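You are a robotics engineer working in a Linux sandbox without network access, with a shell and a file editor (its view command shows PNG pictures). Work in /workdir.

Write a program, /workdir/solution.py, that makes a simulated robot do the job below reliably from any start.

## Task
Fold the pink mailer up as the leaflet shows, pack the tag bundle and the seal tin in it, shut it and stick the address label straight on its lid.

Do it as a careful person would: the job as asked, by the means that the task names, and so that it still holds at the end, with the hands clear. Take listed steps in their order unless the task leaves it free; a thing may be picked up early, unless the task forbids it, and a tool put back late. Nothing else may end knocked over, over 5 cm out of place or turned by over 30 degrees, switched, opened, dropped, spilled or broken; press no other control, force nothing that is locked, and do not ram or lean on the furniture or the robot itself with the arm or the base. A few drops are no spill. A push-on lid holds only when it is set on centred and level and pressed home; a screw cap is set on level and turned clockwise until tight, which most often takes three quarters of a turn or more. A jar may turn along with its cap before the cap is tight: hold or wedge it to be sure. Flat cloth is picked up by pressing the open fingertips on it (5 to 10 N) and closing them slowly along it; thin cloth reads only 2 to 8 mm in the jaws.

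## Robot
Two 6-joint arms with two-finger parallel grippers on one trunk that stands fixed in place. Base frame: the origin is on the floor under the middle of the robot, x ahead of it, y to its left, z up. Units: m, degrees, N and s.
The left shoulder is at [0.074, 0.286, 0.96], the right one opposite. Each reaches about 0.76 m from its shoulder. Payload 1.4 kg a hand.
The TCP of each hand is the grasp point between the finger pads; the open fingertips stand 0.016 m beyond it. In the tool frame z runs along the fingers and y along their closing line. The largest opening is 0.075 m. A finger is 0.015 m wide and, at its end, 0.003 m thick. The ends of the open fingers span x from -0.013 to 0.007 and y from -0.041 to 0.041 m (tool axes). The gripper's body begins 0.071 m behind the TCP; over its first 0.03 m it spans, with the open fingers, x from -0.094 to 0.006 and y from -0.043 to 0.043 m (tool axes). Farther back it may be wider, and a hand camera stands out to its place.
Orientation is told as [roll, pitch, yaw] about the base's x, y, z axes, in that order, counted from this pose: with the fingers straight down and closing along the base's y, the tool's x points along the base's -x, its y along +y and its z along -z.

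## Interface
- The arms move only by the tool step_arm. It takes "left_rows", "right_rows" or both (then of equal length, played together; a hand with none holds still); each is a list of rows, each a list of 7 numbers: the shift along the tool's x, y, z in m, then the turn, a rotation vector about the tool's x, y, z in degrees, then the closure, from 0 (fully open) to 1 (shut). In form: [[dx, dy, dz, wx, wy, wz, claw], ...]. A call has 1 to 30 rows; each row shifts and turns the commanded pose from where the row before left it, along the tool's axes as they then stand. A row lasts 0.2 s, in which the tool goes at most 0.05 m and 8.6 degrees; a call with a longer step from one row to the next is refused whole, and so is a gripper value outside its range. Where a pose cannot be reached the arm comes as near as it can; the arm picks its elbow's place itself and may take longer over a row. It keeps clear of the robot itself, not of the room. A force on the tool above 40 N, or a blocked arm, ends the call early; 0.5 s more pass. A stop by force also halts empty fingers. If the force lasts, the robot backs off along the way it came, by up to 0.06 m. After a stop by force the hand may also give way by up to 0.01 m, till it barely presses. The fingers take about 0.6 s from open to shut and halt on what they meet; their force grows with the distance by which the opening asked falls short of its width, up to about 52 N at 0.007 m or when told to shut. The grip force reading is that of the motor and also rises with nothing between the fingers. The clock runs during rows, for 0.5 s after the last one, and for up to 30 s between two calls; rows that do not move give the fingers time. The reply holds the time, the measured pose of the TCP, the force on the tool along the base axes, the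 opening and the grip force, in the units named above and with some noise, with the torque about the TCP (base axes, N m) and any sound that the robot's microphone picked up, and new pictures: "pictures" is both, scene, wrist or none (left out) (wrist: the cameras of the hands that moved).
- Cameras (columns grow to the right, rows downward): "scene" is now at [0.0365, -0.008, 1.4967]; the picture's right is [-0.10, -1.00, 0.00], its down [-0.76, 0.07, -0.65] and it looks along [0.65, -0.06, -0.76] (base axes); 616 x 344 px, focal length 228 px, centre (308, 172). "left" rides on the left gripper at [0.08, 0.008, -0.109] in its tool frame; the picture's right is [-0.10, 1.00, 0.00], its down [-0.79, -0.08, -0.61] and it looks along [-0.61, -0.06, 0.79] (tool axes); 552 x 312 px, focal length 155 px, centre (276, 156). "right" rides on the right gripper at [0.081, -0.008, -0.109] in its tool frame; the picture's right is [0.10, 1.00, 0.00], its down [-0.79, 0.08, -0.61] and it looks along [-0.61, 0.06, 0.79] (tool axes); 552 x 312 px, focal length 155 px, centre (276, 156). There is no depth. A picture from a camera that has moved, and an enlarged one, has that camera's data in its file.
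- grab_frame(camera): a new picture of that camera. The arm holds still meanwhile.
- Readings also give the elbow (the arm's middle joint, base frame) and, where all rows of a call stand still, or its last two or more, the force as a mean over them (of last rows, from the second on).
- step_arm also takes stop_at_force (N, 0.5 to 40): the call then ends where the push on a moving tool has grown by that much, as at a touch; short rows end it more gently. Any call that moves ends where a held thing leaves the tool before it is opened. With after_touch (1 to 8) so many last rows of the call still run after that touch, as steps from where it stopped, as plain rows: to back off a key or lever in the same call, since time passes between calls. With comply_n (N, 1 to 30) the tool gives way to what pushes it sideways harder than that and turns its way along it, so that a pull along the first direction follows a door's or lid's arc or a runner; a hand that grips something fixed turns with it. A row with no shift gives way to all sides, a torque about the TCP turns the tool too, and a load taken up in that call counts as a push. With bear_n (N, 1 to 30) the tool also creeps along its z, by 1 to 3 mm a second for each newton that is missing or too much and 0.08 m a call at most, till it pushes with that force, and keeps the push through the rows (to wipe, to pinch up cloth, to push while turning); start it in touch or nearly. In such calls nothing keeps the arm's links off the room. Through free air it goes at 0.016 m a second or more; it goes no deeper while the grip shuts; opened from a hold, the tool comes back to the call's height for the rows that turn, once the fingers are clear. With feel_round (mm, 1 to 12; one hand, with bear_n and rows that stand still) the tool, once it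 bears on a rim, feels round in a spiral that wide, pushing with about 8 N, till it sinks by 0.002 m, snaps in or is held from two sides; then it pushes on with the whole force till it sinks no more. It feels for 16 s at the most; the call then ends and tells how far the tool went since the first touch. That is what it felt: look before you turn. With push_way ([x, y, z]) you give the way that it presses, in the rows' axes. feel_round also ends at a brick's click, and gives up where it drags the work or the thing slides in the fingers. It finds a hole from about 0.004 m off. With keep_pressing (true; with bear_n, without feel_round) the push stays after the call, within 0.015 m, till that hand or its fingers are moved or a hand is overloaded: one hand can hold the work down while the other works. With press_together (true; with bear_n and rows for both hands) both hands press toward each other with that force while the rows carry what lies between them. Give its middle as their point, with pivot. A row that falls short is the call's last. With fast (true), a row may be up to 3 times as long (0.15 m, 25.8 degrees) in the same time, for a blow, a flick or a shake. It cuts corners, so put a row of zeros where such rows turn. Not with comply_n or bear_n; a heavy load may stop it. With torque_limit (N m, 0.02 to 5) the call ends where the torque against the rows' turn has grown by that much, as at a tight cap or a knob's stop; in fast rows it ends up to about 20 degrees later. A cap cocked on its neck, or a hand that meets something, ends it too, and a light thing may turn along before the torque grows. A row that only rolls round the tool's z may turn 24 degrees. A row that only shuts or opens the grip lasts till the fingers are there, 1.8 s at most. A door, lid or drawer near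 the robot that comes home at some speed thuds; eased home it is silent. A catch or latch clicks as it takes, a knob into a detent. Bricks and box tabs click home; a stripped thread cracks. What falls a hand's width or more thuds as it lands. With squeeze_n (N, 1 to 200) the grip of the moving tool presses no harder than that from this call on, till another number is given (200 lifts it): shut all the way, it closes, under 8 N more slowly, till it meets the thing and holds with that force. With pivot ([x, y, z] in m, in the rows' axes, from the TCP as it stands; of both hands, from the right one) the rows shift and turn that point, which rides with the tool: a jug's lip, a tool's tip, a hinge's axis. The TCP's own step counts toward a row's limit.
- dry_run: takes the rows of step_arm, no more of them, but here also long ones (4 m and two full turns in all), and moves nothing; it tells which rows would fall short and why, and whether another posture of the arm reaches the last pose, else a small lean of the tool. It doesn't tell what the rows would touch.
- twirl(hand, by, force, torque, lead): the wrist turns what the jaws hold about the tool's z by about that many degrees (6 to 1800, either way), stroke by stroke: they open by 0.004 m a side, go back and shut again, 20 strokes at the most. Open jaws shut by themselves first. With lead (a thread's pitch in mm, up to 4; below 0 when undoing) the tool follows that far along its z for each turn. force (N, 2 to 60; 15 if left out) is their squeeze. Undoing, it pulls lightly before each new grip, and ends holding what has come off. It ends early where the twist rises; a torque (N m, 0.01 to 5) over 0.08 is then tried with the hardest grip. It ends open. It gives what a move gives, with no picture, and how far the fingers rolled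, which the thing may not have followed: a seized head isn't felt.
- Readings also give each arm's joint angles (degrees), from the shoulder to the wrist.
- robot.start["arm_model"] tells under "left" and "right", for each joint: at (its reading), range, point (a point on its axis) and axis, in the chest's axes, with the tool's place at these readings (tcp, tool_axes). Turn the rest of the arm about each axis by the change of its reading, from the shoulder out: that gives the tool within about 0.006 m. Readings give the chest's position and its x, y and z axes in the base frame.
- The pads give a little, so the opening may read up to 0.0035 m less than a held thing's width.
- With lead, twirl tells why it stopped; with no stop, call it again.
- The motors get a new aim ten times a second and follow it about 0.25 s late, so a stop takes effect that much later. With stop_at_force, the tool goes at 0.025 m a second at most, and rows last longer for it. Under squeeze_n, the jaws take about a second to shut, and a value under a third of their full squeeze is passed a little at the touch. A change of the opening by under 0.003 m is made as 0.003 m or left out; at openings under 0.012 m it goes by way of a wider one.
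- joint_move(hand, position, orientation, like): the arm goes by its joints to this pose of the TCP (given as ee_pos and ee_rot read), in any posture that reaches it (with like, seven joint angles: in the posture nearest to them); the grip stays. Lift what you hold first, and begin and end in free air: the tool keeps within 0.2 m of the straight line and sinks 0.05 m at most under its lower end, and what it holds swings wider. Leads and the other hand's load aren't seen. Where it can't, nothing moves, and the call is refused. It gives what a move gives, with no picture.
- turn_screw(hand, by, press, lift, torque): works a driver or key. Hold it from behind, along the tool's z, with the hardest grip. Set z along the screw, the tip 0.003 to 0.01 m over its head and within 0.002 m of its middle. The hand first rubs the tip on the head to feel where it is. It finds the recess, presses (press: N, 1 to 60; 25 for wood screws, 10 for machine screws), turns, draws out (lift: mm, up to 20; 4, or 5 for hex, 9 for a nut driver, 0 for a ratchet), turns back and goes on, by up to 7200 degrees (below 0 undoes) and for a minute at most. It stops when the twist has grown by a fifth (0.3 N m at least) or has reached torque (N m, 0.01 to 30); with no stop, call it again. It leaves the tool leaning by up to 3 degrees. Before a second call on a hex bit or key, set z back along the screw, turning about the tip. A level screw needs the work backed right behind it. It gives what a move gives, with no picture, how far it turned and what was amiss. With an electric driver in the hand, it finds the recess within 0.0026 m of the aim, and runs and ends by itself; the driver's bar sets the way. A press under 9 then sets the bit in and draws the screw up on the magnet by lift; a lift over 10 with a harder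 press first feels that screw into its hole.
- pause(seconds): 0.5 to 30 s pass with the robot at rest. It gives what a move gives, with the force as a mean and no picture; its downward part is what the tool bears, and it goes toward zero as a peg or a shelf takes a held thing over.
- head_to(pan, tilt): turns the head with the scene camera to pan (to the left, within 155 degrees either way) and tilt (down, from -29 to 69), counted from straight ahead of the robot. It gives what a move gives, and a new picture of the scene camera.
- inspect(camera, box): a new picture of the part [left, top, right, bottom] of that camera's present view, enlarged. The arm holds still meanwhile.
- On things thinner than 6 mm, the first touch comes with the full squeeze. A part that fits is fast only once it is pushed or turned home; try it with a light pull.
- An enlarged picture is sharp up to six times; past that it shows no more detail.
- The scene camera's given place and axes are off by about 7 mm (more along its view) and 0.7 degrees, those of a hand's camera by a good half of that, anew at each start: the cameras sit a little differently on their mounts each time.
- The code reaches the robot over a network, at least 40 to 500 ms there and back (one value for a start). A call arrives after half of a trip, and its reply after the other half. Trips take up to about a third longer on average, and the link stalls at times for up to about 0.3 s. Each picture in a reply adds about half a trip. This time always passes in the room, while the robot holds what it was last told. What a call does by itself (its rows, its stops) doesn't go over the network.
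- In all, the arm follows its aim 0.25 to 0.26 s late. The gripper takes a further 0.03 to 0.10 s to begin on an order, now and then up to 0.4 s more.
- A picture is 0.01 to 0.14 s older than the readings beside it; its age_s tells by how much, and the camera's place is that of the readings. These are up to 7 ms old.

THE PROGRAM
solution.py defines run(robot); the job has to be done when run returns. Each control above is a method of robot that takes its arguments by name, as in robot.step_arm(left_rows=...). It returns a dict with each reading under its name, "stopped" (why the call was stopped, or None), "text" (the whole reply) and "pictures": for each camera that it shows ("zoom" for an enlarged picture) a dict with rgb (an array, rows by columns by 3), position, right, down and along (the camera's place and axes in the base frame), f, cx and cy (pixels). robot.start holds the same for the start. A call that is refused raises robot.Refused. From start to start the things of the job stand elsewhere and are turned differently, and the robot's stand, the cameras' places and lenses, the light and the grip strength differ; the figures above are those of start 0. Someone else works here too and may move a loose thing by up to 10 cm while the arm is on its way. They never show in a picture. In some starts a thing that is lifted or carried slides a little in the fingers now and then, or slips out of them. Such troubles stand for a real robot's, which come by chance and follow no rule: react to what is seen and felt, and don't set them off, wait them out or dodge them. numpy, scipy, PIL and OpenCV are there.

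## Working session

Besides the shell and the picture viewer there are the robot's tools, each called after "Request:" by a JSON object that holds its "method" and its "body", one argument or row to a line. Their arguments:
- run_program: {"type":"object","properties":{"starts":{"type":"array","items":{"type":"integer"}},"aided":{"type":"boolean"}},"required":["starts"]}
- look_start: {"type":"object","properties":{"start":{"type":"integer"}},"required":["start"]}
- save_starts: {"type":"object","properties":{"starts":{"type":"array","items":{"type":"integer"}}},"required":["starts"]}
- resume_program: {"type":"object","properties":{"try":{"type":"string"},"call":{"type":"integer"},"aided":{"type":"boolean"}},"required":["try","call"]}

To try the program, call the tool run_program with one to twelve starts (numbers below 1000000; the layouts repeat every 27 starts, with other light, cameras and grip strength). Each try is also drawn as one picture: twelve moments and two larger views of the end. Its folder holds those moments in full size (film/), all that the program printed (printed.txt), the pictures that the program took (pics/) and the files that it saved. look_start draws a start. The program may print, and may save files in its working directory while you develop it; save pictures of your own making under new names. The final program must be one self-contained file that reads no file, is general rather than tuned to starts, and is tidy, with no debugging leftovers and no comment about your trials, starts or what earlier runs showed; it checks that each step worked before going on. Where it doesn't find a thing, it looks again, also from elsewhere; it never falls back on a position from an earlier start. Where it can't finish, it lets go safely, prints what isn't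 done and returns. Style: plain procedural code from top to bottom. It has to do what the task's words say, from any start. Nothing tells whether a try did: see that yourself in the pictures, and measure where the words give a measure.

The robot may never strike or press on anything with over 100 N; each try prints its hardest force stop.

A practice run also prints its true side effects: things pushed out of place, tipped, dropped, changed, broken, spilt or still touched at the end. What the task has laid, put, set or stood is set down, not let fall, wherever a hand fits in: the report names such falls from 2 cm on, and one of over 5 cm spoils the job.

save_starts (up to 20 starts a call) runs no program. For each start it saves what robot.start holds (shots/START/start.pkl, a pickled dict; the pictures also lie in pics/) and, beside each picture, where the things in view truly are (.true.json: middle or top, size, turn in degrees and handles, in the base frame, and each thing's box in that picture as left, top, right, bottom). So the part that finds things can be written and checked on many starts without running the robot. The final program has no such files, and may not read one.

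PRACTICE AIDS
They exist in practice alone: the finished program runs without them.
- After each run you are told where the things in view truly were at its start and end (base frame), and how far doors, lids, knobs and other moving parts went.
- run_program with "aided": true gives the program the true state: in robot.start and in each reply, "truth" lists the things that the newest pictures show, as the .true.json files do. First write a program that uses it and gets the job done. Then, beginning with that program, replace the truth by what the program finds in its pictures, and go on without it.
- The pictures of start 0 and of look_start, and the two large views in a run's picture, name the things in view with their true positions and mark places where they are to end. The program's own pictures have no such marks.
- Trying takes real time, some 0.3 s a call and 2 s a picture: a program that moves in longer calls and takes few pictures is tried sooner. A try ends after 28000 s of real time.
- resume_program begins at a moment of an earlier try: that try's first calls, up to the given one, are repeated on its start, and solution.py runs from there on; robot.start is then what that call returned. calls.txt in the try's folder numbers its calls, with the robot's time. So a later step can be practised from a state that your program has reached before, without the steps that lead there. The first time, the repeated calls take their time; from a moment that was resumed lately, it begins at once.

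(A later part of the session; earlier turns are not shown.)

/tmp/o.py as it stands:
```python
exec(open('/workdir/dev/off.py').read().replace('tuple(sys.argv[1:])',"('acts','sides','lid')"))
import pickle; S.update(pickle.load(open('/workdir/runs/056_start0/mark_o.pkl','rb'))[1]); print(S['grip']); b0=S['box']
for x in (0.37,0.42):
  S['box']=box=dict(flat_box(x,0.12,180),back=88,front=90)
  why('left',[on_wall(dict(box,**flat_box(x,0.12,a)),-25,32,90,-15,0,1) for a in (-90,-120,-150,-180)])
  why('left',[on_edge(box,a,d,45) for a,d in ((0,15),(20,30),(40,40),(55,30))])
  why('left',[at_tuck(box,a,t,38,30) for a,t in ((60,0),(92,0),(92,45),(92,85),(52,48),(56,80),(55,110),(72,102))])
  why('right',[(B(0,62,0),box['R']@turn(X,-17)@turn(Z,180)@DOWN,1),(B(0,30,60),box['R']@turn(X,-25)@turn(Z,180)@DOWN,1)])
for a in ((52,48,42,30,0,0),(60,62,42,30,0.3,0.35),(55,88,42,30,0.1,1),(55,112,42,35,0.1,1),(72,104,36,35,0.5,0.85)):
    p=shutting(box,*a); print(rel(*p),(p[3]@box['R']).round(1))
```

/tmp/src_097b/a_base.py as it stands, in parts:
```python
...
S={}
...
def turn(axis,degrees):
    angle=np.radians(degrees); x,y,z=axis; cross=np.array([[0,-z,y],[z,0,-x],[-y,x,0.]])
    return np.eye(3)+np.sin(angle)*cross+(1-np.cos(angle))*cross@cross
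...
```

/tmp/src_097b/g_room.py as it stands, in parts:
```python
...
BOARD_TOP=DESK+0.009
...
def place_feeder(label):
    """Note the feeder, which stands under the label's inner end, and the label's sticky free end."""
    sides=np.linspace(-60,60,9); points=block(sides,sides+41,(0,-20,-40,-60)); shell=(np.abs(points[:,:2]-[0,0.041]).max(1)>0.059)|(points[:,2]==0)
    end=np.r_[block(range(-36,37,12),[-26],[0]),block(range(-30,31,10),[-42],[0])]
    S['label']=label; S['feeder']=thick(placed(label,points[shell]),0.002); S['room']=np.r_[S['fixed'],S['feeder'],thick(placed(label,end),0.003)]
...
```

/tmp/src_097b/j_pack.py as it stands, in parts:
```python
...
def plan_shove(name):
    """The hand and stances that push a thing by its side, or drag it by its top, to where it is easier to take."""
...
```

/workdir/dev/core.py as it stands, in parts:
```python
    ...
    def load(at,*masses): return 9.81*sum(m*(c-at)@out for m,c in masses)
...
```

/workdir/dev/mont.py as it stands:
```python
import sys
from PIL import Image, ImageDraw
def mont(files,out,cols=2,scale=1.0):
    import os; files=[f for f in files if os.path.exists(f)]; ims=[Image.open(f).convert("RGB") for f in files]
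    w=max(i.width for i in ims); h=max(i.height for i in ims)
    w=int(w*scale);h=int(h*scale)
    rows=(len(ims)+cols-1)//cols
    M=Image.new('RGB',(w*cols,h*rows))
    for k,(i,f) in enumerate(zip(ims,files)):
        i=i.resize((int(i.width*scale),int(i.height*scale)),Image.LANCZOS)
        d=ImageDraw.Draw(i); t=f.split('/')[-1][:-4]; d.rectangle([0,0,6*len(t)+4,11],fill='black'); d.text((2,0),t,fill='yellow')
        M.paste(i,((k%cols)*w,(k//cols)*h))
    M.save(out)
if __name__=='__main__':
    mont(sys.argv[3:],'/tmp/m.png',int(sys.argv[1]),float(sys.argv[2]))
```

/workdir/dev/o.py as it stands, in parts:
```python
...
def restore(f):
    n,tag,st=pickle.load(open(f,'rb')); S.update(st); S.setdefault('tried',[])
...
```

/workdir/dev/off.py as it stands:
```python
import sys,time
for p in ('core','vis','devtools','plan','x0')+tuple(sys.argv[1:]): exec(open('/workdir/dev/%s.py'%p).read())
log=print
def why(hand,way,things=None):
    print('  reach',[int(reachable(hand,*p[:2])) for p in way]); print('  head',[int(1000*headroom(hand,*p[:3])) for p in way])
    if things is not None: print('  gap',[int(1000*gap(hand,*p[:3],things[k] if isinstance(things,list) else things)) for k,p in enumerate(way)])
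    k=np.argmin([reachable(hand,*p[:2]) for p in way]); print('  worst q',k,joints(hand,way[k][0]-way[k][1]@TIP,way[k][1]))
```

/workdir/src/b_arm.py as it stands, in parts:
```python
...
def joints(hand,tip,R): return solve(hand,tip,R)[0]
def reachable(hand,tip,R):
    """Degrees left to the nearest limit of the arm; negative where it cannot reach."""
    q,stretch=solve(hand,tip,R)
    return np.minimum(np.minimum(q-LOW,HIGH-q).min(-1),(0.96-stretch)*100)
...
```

```bash
cd /workdir; cat src/d_see.py src/g_room.py
```

```text
#= Fitting the mailer to a picture
def camera(picture):
    axes=Rotation.from_matrix(np.array([picture['right'],picture['down'],picture['along']]).T).as_matrix()
    return dict(p=np.array(picture['position'],float),R=axes,f=picture['f'],centre=np.array([picture['cx'],picture['cy']])-0.5,rgb=picture['rgb'])
def shifted(cam,change,about):
    """The camera moved by change[:3] and turned by change[3:] about a point."""
    R=rotation(change[3:6])
    return dict(cam,R=R@cam['R'],p=about+R@(cam['p']-about)+change[:3])
def project(cam,points):
    local=(points-cam['p'])@cam['R']
    return cam['centre']+cam['f']*local[...,:2]/np.maximum(local[...,2:],1e-3)
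def blur(image,sigma): return cv2.GaussianBlur(image,(0,0),sigma)
def tints(rgb):
    """Red and blue against green, less the cast that shows on the wood, and the brightness."""
    r,g,b=cv2.split(blur(rgb.astype('f4'),0.7)); red,blue,light=(r-g)/(r+g+20),(b-g)/(b+g+20),(r+g+b)/3
    wood=(red-blue>0.28)&(red+blue<0)&(light>55); cast=float(np.median((red+blue)[wood]))/2+0.043 if wood.mean()>0.02 else 0
    return red-cast,blue-cast,light
def lines(image,floor):
    """Edges as doubled-angle vectors, so that both flanks of a thin line add up."""
    dy,dx=np.gradient(image)
    return np.dstack([dx*dx-dy*dy,2*dx*dy])/(dx*dx+dy*dy+floor**2)[...,None]
def prepared(cam):
    """The camera with its picture sorted into pink card, wood, edges and what the robot hides."""
    red,blue,light=tints(cam['rgb']); magenta=np.clip(red+blue,-0.12,0.16)
    pink=ramp(magenta,0.02,0.08)*ramp(red,0.01,0.05)*ramp(light,15,30)
    wood=ramp(red-blue,0.14,0.24)*ramp(-magenta,-0.02,0.02)*ramp(light,35,55)
    near=cv2.dilate(blur(pink,1),np.ones((7,7)))[...,None]; edges=(lines(np.log(light+15),0.045)+lines(pink,0.15))*near
    robot=cv2.morphologyEx((cam.get('robot',0)*(pink+wood<0.4)).astype('u1'),cv2.MORPH_OPEN,np.ones((3,3)))
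    return dict(cam,pink=pink,wood=wood,magenta=magenta,edges=blur(edges,0.8),wide_edges=blur(edges,2)*1.5,worth=(pink-0.25-0.75*wood)*(1-robot),hidden=cv2.dilate(robot,np.ones((7,7))))
def silhouette(placed,cam,shrink=1):
    mask=np.zeros(np.array(cam['rgb'].shape[:2])//shrink,'u1')
    for name,(R,p) in placed.items():
        corners=PANELS[name]['outline']@R.T+p
        if ((corners-cam['p'])@cam['R'][:,2]).min()>0.01: cv2.fillPoly(mask,[np.round(((project(cam,corners)+0.5)/shrink-0.5)*16).astype('i4')],1,shift=4)
    return mask
def border_points(box,cam):
    """The panels' rotations and shifts, and their borders on the faces toward the camera."""
    R,p=map(np.array,zip(*frames(box).values())); facing=R[:,:,2]*np.sign(np.sum(R[:,:,2]*(cam['p']-p),1))[:,None]
    return R,p,np.einsum('nij,nj->ni',R[OWNER],BORDER)+(p+facing*CARD/2)[OWNER]
def visible_borders(box,cam):
    """The border points that show as edges: indices, pixels, outward normals, length in pixels."""
    R,p,points=border_points(box,cam); eye=np.einsum('kji,kj->ki',R,cam['p']-p)[:,None]; rays=(points-cam['p'])@R
    share=-eye[...,2]/(rays[...,2]+1e-9); hidden=((share>0)&(share<0.9985)&(panel_at(eye+share[...,None]*rays)==np.arange(len(R))[:,None])).any(0)
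    uv=project(cam,points); outward=np.einsum('nij,nj->ni',R[OWNER],OUTWARD)
    along=project(cam,points+0.001*np.cross(R[OWNER,:,2],outward))-uv; length=np.linalg.norm(along,axis=1)+1e-9
    normal=along[:,::-1]*[1,-1]/length[:,None]; normal*=np.sign(np.sum(normal*(project(cam,points+0.001*outward)-uv),1))[:,None]
    smooth=(BEYOND>=0)&(np.sum(R[OWNER,:,2]*R[BEYOND,:,2],1)>0.9); height,width=cam['pink'].shape
    inside=(uv>4).all(1)&(uv<[width-5,height-5]).all(1)&((points-cam['p'])@cam['R'][:,2]>0.03)
    i=np.flatnonzero(inside&~hidden&~smooth); i=i[cam['hidden'][tuple(uv[i,::-1].astype(int).T)]==0]
    return i,uv[i],normal[i],length[i]*np.where(BEYOND[i]<0,6,3)
def edge_strength(edges,uv,normal):
    pixel=np.round(uv).astype(int); found=edges[np.clip(pixel[...,1],0,len(edges)-1),np.clip(pixel[...,0],0,edges.shape[1]-1)]
    return found[...,0]*(normal[...,0]**2-normal[...,1]**2)+found[...,1]*2*normal[...,0]*normal[...,1]
def likeness(box,cam):
    """How well a state of the mailer explains the picture's pink area and edges."""
    _,uv,normal,length=visible_borders(box,cam); cell=tuple((uv[:,::-1]/2).astype(int).T)
    # Borders that fall on one another share the edge that they lie on.
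    crowd=np.zeros(np.array(cam['pink'].shape)//2,'f4'); np.add.at(crowd,cell,length); length=length/np.maximum(1,blur(crowd,1.6)[cell]*2)
    return length@(np.minimum(edge_strength(cam['wide_edges'],uv,normal),0.7)-0.22)+0.12*cv2.sumElems(silhouette(frames(box),cam)*cam['worth'])[0]
def matches(box,cam,reach,inner):
    """For each visible border point, the nearest edge of the picture across it."""
    i,uv,normal,_=visible_borders(box,cam); mask=silhouette(frames(box),cam).astype('f4'); steps=np.arange(-reach-4,reach+4.1,0.5)
    outline=(sample(mask,uv+2.5*normal)<0.1)&(sample(mask,uv+5*normal)<0.1)&(sample(mask,uv-2.5*normal)>0.9)
    path=uv[:,None]+steps[:,None]*normal[:,None]; magenta,pink,wood=(sample(cam[k],path) for k in ('magenta','pink','wood'))
    drop=(magenta[:,6:-10]-magenta[:,10:-6])/0.15*pink[:,2:-14]*(1-pink[:,14:-2])*(0.5*inner+wood[:,14:-2])
    strength=np.where(outline[:,None],drop,0.6*inner*edge_strength(cam['edges'],path[:,8:-8],normal[:,None]))
    steps=steps[8:-8]; peak=np.argmax(strength*(1-0.4*(steps/reach)**2),1); weight=np.maximum(strength,0)**2*(np.abs(steps-steps[peak,None])<1.6)
    offset=weight@steps/(weight.sum(1)+1e-9); good=strength.max(1)>0.25
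    return dict(i=i[good],uv=(uv+offset[:,None]*normal)[good],normal=normal[good],weight=np.where(outline,1,0.4)[good],tried=int((outline|inner).sum()))
def fit(make,x,spread,reaches,inner=False):
    """Refine the numbers x, from which make() builds a mailer and a camera, on the edges."""
    x=np.array(x,float); spread=np.array(spread,float); first=x.copy(); identity=np.eye(len(x))
    def errors(x,found):
        box,cam=make(x)
        return np.sum((project(cam,border_points(box,cam)[2][found['i']])-found['uv'])*found['normal'],1)
    for reach in reaches:
        found=matches(*make(x),reach,inner); error=errors(x,found); change=np.zeros(len(x))
        slopes=np.array([(errors(x+0.01*step,found)-error)/0.01 for step in np.diag(spread)]).T
        for scale in np.maximum(reach/np.array([2,4,8]),[1.2,1,0.8]):
            weight=found['weight']/(1+((error+slopes@change)/scale)**2)**2/max(scale,1.5)**2; certainty=slopes.T@(slopes*weight[:,None])+identity
            change=-np.linalg.solve(certainty,slopes.T@(weight*error)+(x-first)/spread)
        x=x+change*spread
    agreeing=int(np.sum(np.abs(error+slopes@change)<1.5))
    return x,dict(agreeing=agreeing,share=agreeing/max(found['tried'],1),doubt=np.sqrt(np.diag(np.linalg.inv(certainty)))*spread)
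def slid(box,x,y,yaw): return dict(box,p=box['p']+[x,y,0],R=turn(Z,yaw)@box['R'])
def best_places(box,cam,reach,yaws):
    """For each turn of the mailer, the shift within reach at which its silhouette fits best."""
    worth=cv2.resize(cam['worth'],None,fx=0.25,fy=0.25,interpolation=cv2.INTER_AREA); middle=box['p']+0.03*Z
    per_metre=(project(cam,middle+0.01*np.array([X,Y]))-project(cam,middle))/0.01/4; pad=int(reach*np.abs(per_metre).max())+1
    padded=np.pad(worth,pad); shifts=np.dstack(np.meshgrid(*[np.arange(-pad,pad+1)]*2))@np.linalg.inv(per_metre); far=np.linalg.norm(shifts,axis=2)>reach; found=[]
    for yaw in yaws:
        mask=silhouette(frames(slid(box,0,0,yaw)),cam,4).astype('f4'); score=cv2.matchTemplate(padded,mask,cv2.TM_CCORR)-1e6*far
        found.append((score.max(),slid(box,*shifts.reshape(-1,2)[score.argmax()],yaw)))
    return [state for _,state in sorted(found,key=lambda f:-f[0])]
def scanned(box,cam,name,angles,merit,onward=None):
    """The best angle for one crease; the onward crease may bend back to make up for it."""
    states=[dict(box,**{name:angle}) for angle in [box[name],*angles]]
    if onward: states+=[dict(box,**{name:box[name]+step,onward:box[onward]-share*step}) for step in (-30,-24,-18,-12,-6,6,12,18) for share in (0.7,1,1.3)]
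    return max(states,key=merit)
def refined(box,cam,spreads,reaches):
    def make(x): return dict(tipped(slid(box,*x[:3]),x[3]),**dict(zip(CREASES,x[4:]))),cam
    x,quality=fit(make,[0,0,0,0]+[box[n] for n in CREASES],spreads,reaches,True)
    return make(x)[0],quality
def estimate(guesses,cam,moved,tilt=0.01):
    """The state of the mailer in a picture. The creases that were moved may have any angle."""
    guess=guesses[0]; free=sorted((n for n in CREASES if n not in S['locked'] and (n in moved or guess[n] or not n.endswith(('rim','lining')))),key=lambda n:n not in moved)
    spreads=[0.02,0.02,5,tilt]+[6 if n in moved else 3 if n in free else 0.01 for n in CREASES]; onward={'back':'lid','lid':'tuck'}; results=[]
    def merit(box): return likeness(box,cam)-sum((0.1 if n in moved else 0.3 if guess[n] else 0.6)*abs(box[n]-guess[n])+max(0,min(0,guess[n])-box[n]-3) for n in free)
    def improved(box,names,step):
        for name in names:
            angles=np.arange(min(0,guess[name])-12,126,step) if name in moved else box[name]+step*np.array([-4,-3,-2,-1,1,2,3,4])
            box=scanned(box,cam,name,angles,merit,onward.get(name) if box[name]>10 else None)
        box=max([box]+best_places(box,cam,0.02,(-6,-3,0,3,6))[:2],key=merit)
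        return refined(box,cam,spreads,(8,5,3))
    rough=[improved(box,[n for n in free if n in moved or abs(guess[n])>12],6) for box in guesses+best_places(guess,cam,0.04,range(-18,19,3))[:1]]
    box,quality=max(rough,key=lambda option:merit(option[0]))
    for step in (6,3): box,quality=improved(box,free,step)
    return dict(box,**{n:0 for n in free if abs(box[n])<7 and (n!='lid' or box['back']<66)}),quality
#= Finding the things on the desk
BOARD_TOP=DESK+0.009
FEEDER_TOP=BOARD_TOP+0.075
def rectangle(left,right,near,far): return np.array([(left,near),(right,near),(right,far),(left,far)])/1000
def disc(radius): return np.array([turn(Z,a)[:2,0] for a in range(0,360,15)])*radius/1000
def grid(centre,half,cell,z):
    steps=np.arange(-round(half/cell),round(half/cell)+1)*cell
    return np.dstack(np.broadcast_arrays(centre[0]+steps[:,None],centre[1]+steps,z))
def overhead(cam,image,points):
    """What an image of this camera shows at a grid of points."""
    uv=project(cam,points).astype('f4'); fine=np.linalg.norm(uv[len(uv)//2,1+len(uv)//2]-uv[len(uv)//2,len(uv)//2])
    return cv2.remap(blur(image.astype('f4'),max(0.3,fine/2.5)),uv,None,cv2.INTER_LINEAR)
def stencil(outline,hole,yaw,cell,size):
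    """A kernel that averages over an outline, without its hole."""
    mask=np.zeros((2*size+1,2*size+1),'u1')
    for corners,value in ((outline,255),(hole,0)):
        if corners is not None: cv2.fillPoly(mask,[np.round(((corners@turn(Z,yaw)[:2,:2].T/cell*(1-0.5*cell/np.abs(corners).max())+size)[:,::-1])*16).astype('i4')],value,cv2.LINE_AA,4)
    return (mask/mask.sum()).astype('f4')
def colours(cam):
    """Maps of the parts of a picture that have each colour, whatever the light."""
    red,blue,light=tints(cam['rgb']); wood=cam['wood']>0.5
    warmth,usual=(np.percentile((red-blue)[wood],70),np.median(light[wood])) if wood.mean()>0.03 else (0.38,115)
    cool,light,teal=warmth-red+blue,light/usual,ramp(-red,0.02,0.14)*ramp(-blue,-0.16,-0.08)
    white=ramp(cool,0.2,0.34)*ramp(light,0.8,1.25)*(1-cam['pink']); cream=ramp(cool,0.19,0.3)*ramp(light,0.6,1)*(1-cam['pink'])*(1-teal)
    pale=ramp(-red-blue,-0.14,-0.09)*ramp(red,-0.06,0)*(1-cam['wood'])*ramp(light,0.4,0.7)
    return dict(white=white,cream=cream,pale=pale,dark=ramp(-light,-0.85,-0.6),teal=teal,star=cam['pink']*ramp(blur(cream,4),0.1,0.25))
# Each thing's symmetry, and its looks from above as (colour, weight, outline, hole).
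LOOKS={'label':(360,[('white',1,rectangle(-30,30,-42.5,42.5),None),('white',-0.6,rectangle(-38,38,-50,50),rectangle(-30,30,-42.5,42.5)),('dark',0.7,rectangle(-58,58,-16,98),rectangle(-32,32,-44,44))]),
'tag bundle':(180,[('cream',1,rectangle(-38,38,-21,21),None),('cream',-1,rectangle(-46,46,-29,29),rectangle(-38,38,-21,21)),('star',2.2,rectangle(-18,18,-10,10),None),('star',-2.2,rectangle(-34,34,-19,19),rectangle(-20,20,-12,12))]),
'seal tin':(1,[('teal',2.2,disc(21),None),('teal',-2.2,disc(32),disc(23))])}
LOOKS['stuck label']=(180,[(colour,1.3*np.sign(weight),*area) for colour,weight,*area in LOOKS['label'][1][:2]])
LOOKS['packed tag bundle']=(180,[('pale',1.3*weight,*area) for _,weight,*area in LOOKS['tag bundle'][1][:2]])
def search(name,cam,centre,half,cell,yaws):
    layers=LOOKS[name][1]; size=int(max(np.linalg.norm(layer[2],axis=1).max() for layer in layers)/cell)+2; points=grid(centre,half+size*cell,cell,centre[2])
    maps=colours(cam); views={colour:overhead(cam,maps[colour],points) for colour,*_ in layers}; points=points[size:-size,size:-size]; options=[]
    for yaw in yaws:
        score=sum(weight*cv2.matchTemplate(views[colour],stencil(outline,hole,yaw,cell,size),cv2.TM_CCORR) for colour,weight,outline,hole in layers)
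        score=blur(score,0.002/cell); options.append((-score.max(),dict(p=points.reshape(-1,3)[score.argmax()],R=turn(Z,yaw),score=score.max())))
    return cheapest(options)[1]
def locate(name,cam,centre,half):
    """The place near centre that looks most like this thing, with a score near 1 if it is there."""
    symmetry=LOOKS[name][0]; rough=search(name,cam,centre,half,0.003,range(0,symmetry,10))
    return search(name,cam,rough['p'],0.008,0.001,heading(rough['R'])+np.arange(-9,10,1.5)*(symmetry>1) if symmetry>1 else [0])
def placed(thing,points): return thing['p']+points@thing['R'].T
def block(xs,ys,zs): return np.array([(x,y,z) for x in xs for y in ys for z in zs],float)/1000
def place_feeder(label):
    """Note the feeder, which stands under the label's inner end, and the label's sticky free end."""
    sides=np.linspace(-60,60,9); points=block(sides,sides+41,(0,-20,-40,-60)); shell=(np.abs(points[:,:2]-[0,0.041]).max(1)>0.059)|(points[:,2]==0)
    end=np.r_[block(range(-36,37,12),[-26],[0]),block(range(-30,31,10),[-42],[0])]
    S['label']=label; S['feeder']=thick(placed(label,points[shell]),0.002); S['room']=np.r_[S['fixed'],S['feeder'],thick(placed(label,end),0.003)]
def front_edge(cam):
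    """The desk's front edge, as its inward normal and that normal's product with its points."""
    light=tints(cam['rgb'])[2]; top=cam['wood']*ramp(light/np.median(light[cam['wood']>0.5]),0.55,0.75)
    points=grid((0.45,0),0.45,0.002,DESK)[50:250,50::3]; wood,pink=overhead(cam,top,points),overhead(cam,cam['pink'],points); found=[]
    for j in range(wood.shape[1]):
        i=np.argmax(np.convolve(wood[:,j],np.ones(15)/15,'valid')>0.8)
        if i>10 and pink[i-10:i+5,j].mean()<0.2 and wood[i-10:i-4,j].max()<0.3: found.append(points[i+8,j]-X*0.002*(wood[i-6:i+9,j].sum()-0.5))
    if len(found)<12: raise RuntimeError('found no edge of the desk')
    found=np.array(found); pairs=np.random.default_rng(0).integers(len(found),size=(200,2))
    normals=[unit(np.cross(found[max(pair)]-found[min(pair)],Z)) for pair in pairs if pair[0]!=pair[1]]; starts=[found[a] for a,b in pairs if a!=b]
    on_line=max((np.abs((found-start)@normal)<0.003 for normal,start in zip(normals,starts)),key=np.sum)
    slope,at=np.polyfit(found[on_line,1],found[on_line,0],1); normal=unit([1,-slope,0])
    # A dark moulding carries the top on beyond the veneer.
    return normal,normal[0]*at-0.057
def inside_edge(points): return points@S['edge'][0]-S['edge'][1]
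def on_board(points,margin=0.):
    local=(points-S['label']['p'])@S['label']['R']
    return (np.abs(local[...,0])<0.087-margin)&(np.abs(local[...,1]+0.045)<0.162-margin)
def map_desk(cam):
    """Note how much room each place on the desk has, and where things stand in the hands' way."""
    points=grid((0.4,0),0.7,0.005,DESK); label=S['label']
    bare=(overhead(cam,cam['wood'],points)>0.4)|(overhead(cam,cv2.dilate(silhouette(frames(S['box']),cam),np.ones((7,7))),points)>0.1)|(inside_edge(points)<0.2)
    clutter=cv2.morphologyEx((~bare).astype('u1'),cv2.MORPH_OPEN,np.ones((4,4)))>0
    # The board's things hide the desk behind them, but nothing stands there.
    shade=np.zeros(cam['pink'].shape,'u1'); corners=placed(label,np.r_[block((-90,90),(-210,120),(-84,-55)),block((-65,65),(-45,105),[0])])
    cv2.fillConvexPoly(shade,cv2.convexHull(project(cam,corners).astype('i4')),1); clutter&=overhead(cam,cv2.dilate(shade,np.ones((5,5))),points)<0.1
    S['space']=distance_transform_edt(~(clutter|on_board(points)))*0.005
    rim=points[(np.abs(distance_transform_edt(clutter)-3)<0.5)&(np.abs(points[...,1])<0.62)&(points[...,0]<0.82)]; rim=rim[np.unique(np.round(rim/0.035),axis=0,return_index=True)[1]]
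    S['fixed']=np.concatenate([thick(rim+Z*z+X*0.2*z,0.02) for z in (0.02,0.07,0.12,0.17,0.22)])
    place_feeder(label)
def space(places):
    """The distance to the nearest thing on the desk, from places given as x + iy."""
    return sample(S['space'],np.stack([places.imag+0.7,places.real+0.3],-1)/0.005)
def snapshot(centre=None,half=0.):
    """A picture of the head camera: all of it, or enlarged to what lies within half of centre."""
    if centre is None: picture=S['robot'].grab_frame(camera='scene')['pictures']['scene']
    else: picture=enlarged(centre,half)
    cam=shifted(camera(picture),*S['head flaw'])
    return prepared(dict(cam,robot=robot_in(cam)))
def robot_in(cam):
    """A generous mask of where the arms and their mounting plate show in a picture."""
    mask=np.zeros(cam['rgb'].shape[:2],'u1'); cv2.fillConvexPoly(mask,project(cam,block((60,160),(-450,450),[865])[[0,1,3,2]]).astype('i4'),1)
    for hand in HANDS:
        balls=shape(hand,*where(hand),S[hand]['claw']); sizes=cam['f']*(balls[:,3]*1.4+0.016)/np.maximum((balls[:,:3]-cam['p'])@cam['R'][:,2],0.1)
        for (u,v),size in zip(np.clip(project(cam,balls[:,:3]),-9999,9999),sizes): cv2.circle(mask,(int(u),int(v)),int(size),1,-1)
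    return mask
def enlarged(centre,half):
    cam=S['head']; height,width=cam['rgb'].shape[:2]; tall=np.clip(cam['f']*half/((centre-cam['p'])@cam['R'][:,2]),height/12,height/2); size=np.array([tall*width/height,tall])
    middle=np.clip(project(cam,centre),size,[width,height]-size)
    return S['robot'].inspect(camera='scene',box=[int(v) for v in (*(middle-size),*(middle+size))])['pictures']['zoom']
def middle_of(box,cam):
    """Where to point the head camera, and how widely, to see all of the mailer."""
    points=card(box)[:,:3]; uv=project(cam,points); low,high=uv.min(0),uv.max(0); depth=(box['p']-cam['p'])@cam['R'][:,2]
    return cam['p']+depth*cam['R']@[*((low+high)/2-cam['centre'])/cam['f'],1],max((high-low)*[0.56,1])/2*depth/cam['f']+0.045
def find_mailer(box,cam):
    """Where on the desk a mailer in this state lies, from a wide picture."""
    points=grid((0.42,0.05),0.5,0.005,DESK); pink=cv2.morphologyEx((overhead(cam,cam['pink'],points)>0.5).astype('u1'),cv2.MORPH_OPEN,np.ones((5,5)))
    count,patches,sizes,_=cv2.connectedComponentsWithStats(pink)
    if count<2: raise RuntimeError('cannot see the mailer')
    centre=points[patches==1+sizes[1:,cv2.CC_STAT_AREA].argmax()].mean(0); box=dict(box,p=box['p']*Z+centre*[1,1,0])
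    options=[refined(state,cam,[0.03,0.03,8,0.01]+[0.01]*len(CREASES),(6,4,3))[0] for state in best_places(box,cam,0.16,range(0,360,5))[:6]]
    return max(options,key=lambda state:likeness(state,cam))
```

```bash
cd /workdir; f(){ cut -c1-150 runs/098_start$1/log.txt | awk -F'[][]' -v a=$2 -v b=$3 '$2>=a && $2<=b' | grep -v "route\|address label\|^ " | sed 's/^\[\([0-9]*\)\] */\1 /; s/\. / /g; s/array//g'; }; f 67 377 440; echo; f 65 485 545; echo;  f 75 441 560
```

```text
377 look (377 153 -80 t0) 0.68 T(382 142 751 -82 t0)  lid -16 LG 8/13
377 #### tag  t=888 real=1708
378 sight tag bundle [341  92 760.] 102 0.08 (([ 602., -255.,  768.]), 5.0, 0)
378 == pack the tag bundle
382 sight tag bundle [ 606 -239  768.] 7 1.04 (([ 602., -255.,  768.]), 5.0, 0)
382 sight seal tin [ 617 -315  776.] 0 1.89 (([ 609., -332.,  767.]), 5.0, 0)
382 direct 14.9
382 pack the tag bundle cost 14.9
387 sight tag bundle [ 635 -187  768.] 7 1.06 (([ 635., -203.,  768.]), 4.0, 0)
387 direct 68.9
387 relay 67.0
387 shove 15.0 now 64.7
392 sight tag bundle [ 636 -192  768.] 2 0.08 (([ 635., -203.,  768.]), 4.0, 0)
399 shove right lag [ 0  1 12] push 1.0
400 peek T(382 142 751 -82 t0) 
405 sight tag bundle [ 584 -345  768.] 20 0.29 (([ 634., -207.,  768.]), 8.0, 0)
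405 sight tag bundle [ 636 -192  768.] 12 0.90 (([ 634., -207.,  768.]), 8.0, 0)
405 sight seal tin [ 617 -317  776.] 0 1.79 (([ 609., -334.,  767.]), 4.0, 0)
405 direct 67.3
405 relay 66.6
405 shove 11.5 now 65.7
410 sight tag bundle [ 635 -191  768.] 7 0.81 (([ 634., -207.,  768.]), 8.0, 0)
417 shove right lag [-1  1  7] push 1.0
418 peek T(382 142 751 -82 t0) 
423 sight tag bundle [ 634 -192  768.] 12 0.92 (([ 634., -207.,  768.]), 8.0, 0)
423 sight seal tin [ 617 -317  776.] 0 1.79 (([ 609., -334.,  767.]), 4.0, 0)
423 direct 65.9
423 relay 63.5
423 shove 12.3 now 61.9
428 sight tag bundle [ 635 -191  768.] 7 0.83 (([ 634., -207.,  768.]), 8.0, 0)
435 shove right lag [ 0  2 14] push 1.1
436 peek T(382 142 751 -82 t0) 

485 look (404 148 -90 t0) 0.68 T(409 150 751 -89 t0)  lid -12 LG 16/20
485 #### tag  t=1096 real=2110
486 sight tag bundle [374 145 760.] 82 0.08 (([ 708., -143.,  768.]), -179.0, 0)
486 == pack the tag bundle
491 sight tag bundle [ 707 -150  768.] 0 1.17 (([ 708., -143.,  768.]), -179.0, 0)
491 sight seal tin [699 -76 776.] 0 1.78 (([706., -66., 767.]), -179.0, 0)
495 sight tag bundle [ 708 -149  768.] 2 1.06 (([ 708., -143.,  768.]), -179.0, 0)
495 sight seal tin [695 -80 776.] 0 1.86 (([706., -66., 767.]), -179.0, 0)
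495 direct 31.1
495 relay 19.7
495 pack the tag bundle cost 25.7
500 sight tag bundle [ 723 -151  768.] -2 1.10 (([ 708., -143.,  768.]), -179.0, 0)
500 direct 53.6
500 relay 40.8
500 shove 8.5 now 35.2
505 sight tag bundle [ 706 -150  768.] -2 1.17 (([ 708., -143.,  768.]), -179.0, 0)
505 direct 29.1
505 relay 19.1
505 pack the tag bundle cost 25.1
510 sight tag bundle [ 724 -152  768.] -6 0.95 (([ 708., -143.,  768.]), -179.0, 0)
510 direct 55.7
510 relay 41.8
510 shove 8.5 now 36.2
513 sight tag bundle [ 706 -149  768.] -2 1.17 (([ 708., -143.,  768.]), -179.0, 0)
513 direct 27.0
513 relay 17.0
513 pack the tag bundle cost 23.0
518 sight tag bundle [ 721 -153  768.] -6 0.97 (([ 708., -143.,  768.]), -179.0, 0)
518 direct 53.6
518 relay 38.9
518 shove 8.5 now 33.3
523 sight tag bundle [ 705 -150  768.] 0 1.17 (([ 708., -143.,  768.]), -179.0, 0)
523 direct 29.7
523 relay 18.3
523 pack the tag bundle cost 24.3
528 sight tag bundle [ 723 -152  768.] -2 1.04 (([ 708., -143.,  768.]), -179.0, 0)
528 direct 53.1
528 relay 42.6
528 shove 8.5 now 37.0
533 sight tag bundle [ 706 -149  768.] -2 1.17 (([ 708., -143.,  768.]), -179.0, 0)
533 SNAG pack the tag bundle : the tag bundle could not be lined up
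537 look (403 148 -90 t0) 0.69 T(409 150 751 -89 t0)  lid -12 LG 16/21
538 sight tag bundle [373 145 760.] 82 0.08 (([ 708., -143.,  768.]), -179.0, 0)
538 == pack the tag bundle
543 sight tag bundle [ 707 -150  768.] 0 1.19 (([ 708., -143.,  768.]), -179.0, 0)
543 sight seal tin [698 -75 776.] 0 1.85 (([706., -66., 767.]), -179.0, 0)

441 look (401 196 -90 t0) 0.62 T(414 190 751 -91 t0)  lid -14/-10 RG ?/10 LG 16
441 #### tag  t=980 real=1947
442 sight tag bundle [365 260 760.] 113 0.20 (([645., -75., 768.]), 109.0, 0)
442 == pack the tag bundle
442 == move the mailer into place
442 move the mailer cost 0.0
446 grip left front [-0.025 -0.088  0   ] opening 0.0014
452 poor look 0.57 T(411 135 751 -87 t0)  lid -14 RG ?/9 LG 16
453 look (399 143 -86 t0) 0.57 T(411 135 751 -87 t0)  lid -14 RG ?/9 LG 16
457 sight tag bundle [637 -70 768.] 107 1.11 (([645., -75., 768.]), 109.0, 0)
457 sight seal tin [704 -42 776.] 0 1.89 (([718., -50., 767.]), 109.0, 0)
457 direct 112.9
457 relay inf
457 shove 93.7 now 105.2
463 sight tag bundle [633 -85 768.] 27 0.78 (([645., -75., 768.]), 109.0, 0)
463 direct 88.3
463 relay 85.2
463 shove 35.8 now 83.1
468 sight tag bundle [670 -13 768.] 114 0.21 (([645., -75., 768.]), 109.0, 0)
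475 shove right lag [-1  3 11] push 1.0
476 peek T(411 135 751 -87 t0)  RG 5
482 sight tag bundle [645 -89 768.] 109 0.81 (([645., -75., 768.]), 109.0, 0)
482 sight seal tin [677 -31 776.] 0 1.94 (([690., -39., 767.]), 106.0, 0)
482 direct 127.6
482 relay inf
482 shove 78.8 now 112.1
488 sight tag bundle [636 -69 768.] 115 0.54 (([645., -75., 768.]), 109.0, 0)
495 shove right lag [-3  6 15] push 1.1
496 peek T(411 135 751 -87 t0)  back 89 RFE 90 RBE 90 RW 90 RR 92 RL 88 RG 5
502 sight tag bundle [ 604 -133  768.] 136 0.10 (([645., -75., 768.]), 109.0, 0)
502 sight tag bundle [636 -69 768.] 111 1.12 (([645., -75., 768.]), 109.0, 0)
502 sight seal tin [676 -32 776.] 0 1.94 (([690., -39., 767.]), 106.0, 0)
502 direct 105.0
502 relay inf
502 shove 92.7 now 97.7
508 sight tag bundle [634 -70 768.] 111 0.81 (([645., -75., 768.]), 109.0, 0)
515 shove right lag [0 0 2] push 1.7
516 peek T(411 135 751 -87 t0)  back 89 RBE 90 RW 90 RR 92 RL 88 RG 5
522 sight tag bundle [628 -46 768.] 103 1.07 (([638., -50., 768.]), 103.0, 0)
522 sight seal tin [676 -31 776.] 0 1.92 (([690., -39., 767.]), 106.0, 0)
522 direct 71.3
522 relay 117.9
522 shove 31.7 now 60.5
523 !! reach left [ 0.625 -0.033  0.835] -3.456123580334247 0.1288496463979889
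528 sight tag bundle [644 -74 768.] 103 0.96 (([638., -50., 768.]), 103.0, 0)
528 direct 137.9
528 relay inf
528 shove 25.9 now 130.6
534 sight tag bundle [ 532 -113  768.] 114 0.48 (([638., -50., 768.]), 103.0, 0)
541 shove right lag [-2  6 16] push 1.0
542 peek T(411 135 751 -87 t0)  back 90 RFE 90 RBE 90 RW 90 RR 92 RL 88 RG 5 LG 16
548 sight tag bundle [ 597 -141  768.] 10 0.09 (([638., -50., 768.]), 103.0, 0)
548 sight tag bundle [629 -45 768.] 103 1.06 (([638., -50., 768.]), 103.0, 0)
548 sight seal tin [676 -31 776.] 0 1.93 (([690., -39., 767.]), 106.0, 0)
548 direct 72.3
548 relay 118.0
548 shove 32.1 now 61.5
549 !! reach left [ 0.626 -0.032  0.835] -3.510532775328601 0.1288496463979889
551 stopped: stopped in row 1 (left hand): the force on the tool passed its limit at 40 N (the readings
551 STOP []
551 SNAG pack the tag bundle : the arms were stopped: stopped in row 1 (left hand): the force on the tool passed its limit at 40 N (the readings are
551 !! reach left [ 0.607 -0.025  0.793] -1.8471613206789583 0.0917644019566789
552 stopped: stopped in row 2 (left hand): the force on the tool passed its limit at 40 N (the readings
552 STOP []
552 SNAG let go : the arms were stopped: stopped in row 2 (left hand): the force on the tool passed its limit at 40 N (the readings are from after t
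559 poor look 0.58 T(411 135 751 -87 t0)  lid -15/-11 RG ?/11 LG 16/21
560 look (399 143 -86 t0) 0.59 T(411 135 751 -87 t0)  lid -15/-10 RG ?/9 LG 16/24
```

```bash
cd /workdir; ls runs/098_start67 | grep -E "^v(38|39|40|41)"; cat > /tmp/q.py <<'P'
exec(open('/workdir/dev/o.py').read())
log=lambda *a:None
restore('runs/098_start67/mark_tag.pkl')
for n in (387,405):
    d=pickle.load(open('runs/098_start67/sight%03d.pkl'%n,'rb')); print(d['name'],d['thing']['p'],d['label']['p'])
place_feeder(d['label'])
S['goods']={'tag bundle':dict(p=np.array([0.635,-0.187,BOARD_TOP]),R=turn(Z,7)),'seal tin':dict(p=np.array([0.617,-0.315,BOARD_TOP]),R=turn(Z,0))}
c,(f,hand,way,goal)=plan_shove('tag bundle'); print(c,hand,goal['p'])
for w in way: print(w[0],w[1][:,2].round(2),w[3],joints(hand,*w[:2]).round(),reachable(hand,*w[:2]).round())
P
python3 /tmp/q.py; python3 dev/mont.py 3 0.9 $(ls runs/098_start67/v38[27]*sight.jpg | sed -n '2p;4p') runs/098_start67/v392*sight.jpg runs/098_start67/v400*peek.jpg $(ls runs/098_start67/v405*sight.jpg | sed -n '3p') runs/098_start67/v410*sight.jpg
```

```text
v382_045_sight.jpg
v382_046_sight.jpg
v382_047_sight.jpg
v387_048_sight.jpg
v392_049_sight.jpg
v400_050_peek.jpg
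v402_051_sight.jpg
v405_052_sight.jpg
v405_053_sight.jpg
v405_054_sight.jpg
v405_055_sight.jpg
v410_056_sight.jpg
v418_057_peek.jpg
tag bundle [ 0.635 -0.187  0.768] [ 0.597 -0.152  0.834]
seal tin [ 0.617 -0.317  0.776] [ 0.597 -0.152  0.834]
15.062252694317433 right [ 0.642 -0.247  0.759]
[ 0.636 -0.194  0.781] [ 0.55  0.72 -0.42] [-0. -0. -4.] [ -4.  62. -12. -10.  49.  20.] 38.0
[ 0.637 -0.204  0.781] [ 0.55  0.72 -0.42] [-0. -0. -4.] [ -5.  63. -13.  -8.  50.  19.] 37.0
[ 0.638 -0.214  0.781] [ 0.55  0.72 -0.42] [-0. -0. -4.] [ -6.  63. -14.  -7.  51.  17.] 36.0
[ 0.64  -0.224  0.781] [ 0.55  0.72 -0.42] [-0. -0. -4.] [ -8.  64. -16.  -5.  52.  16.] 35.0
[ 0.641 -0.234  0.781] [ 0.55  0.72 -0.42] [-0. -0. -4.] [ -9.  64. -17.  -3.  53.  15.] 34.0
[ 0.642 -0.244  0.781] [ 0.55  0.72 -0.42] [-0. -0. -4.] [-10.  65. -19.  -1.  53.  14.] 34.0
[ 0.643 -0.254  0.781] [ 0.55  0.72 -0.42] [-0. -0. -4.] [-11.  66. -21.   1.  54.  13.] 33.0
```

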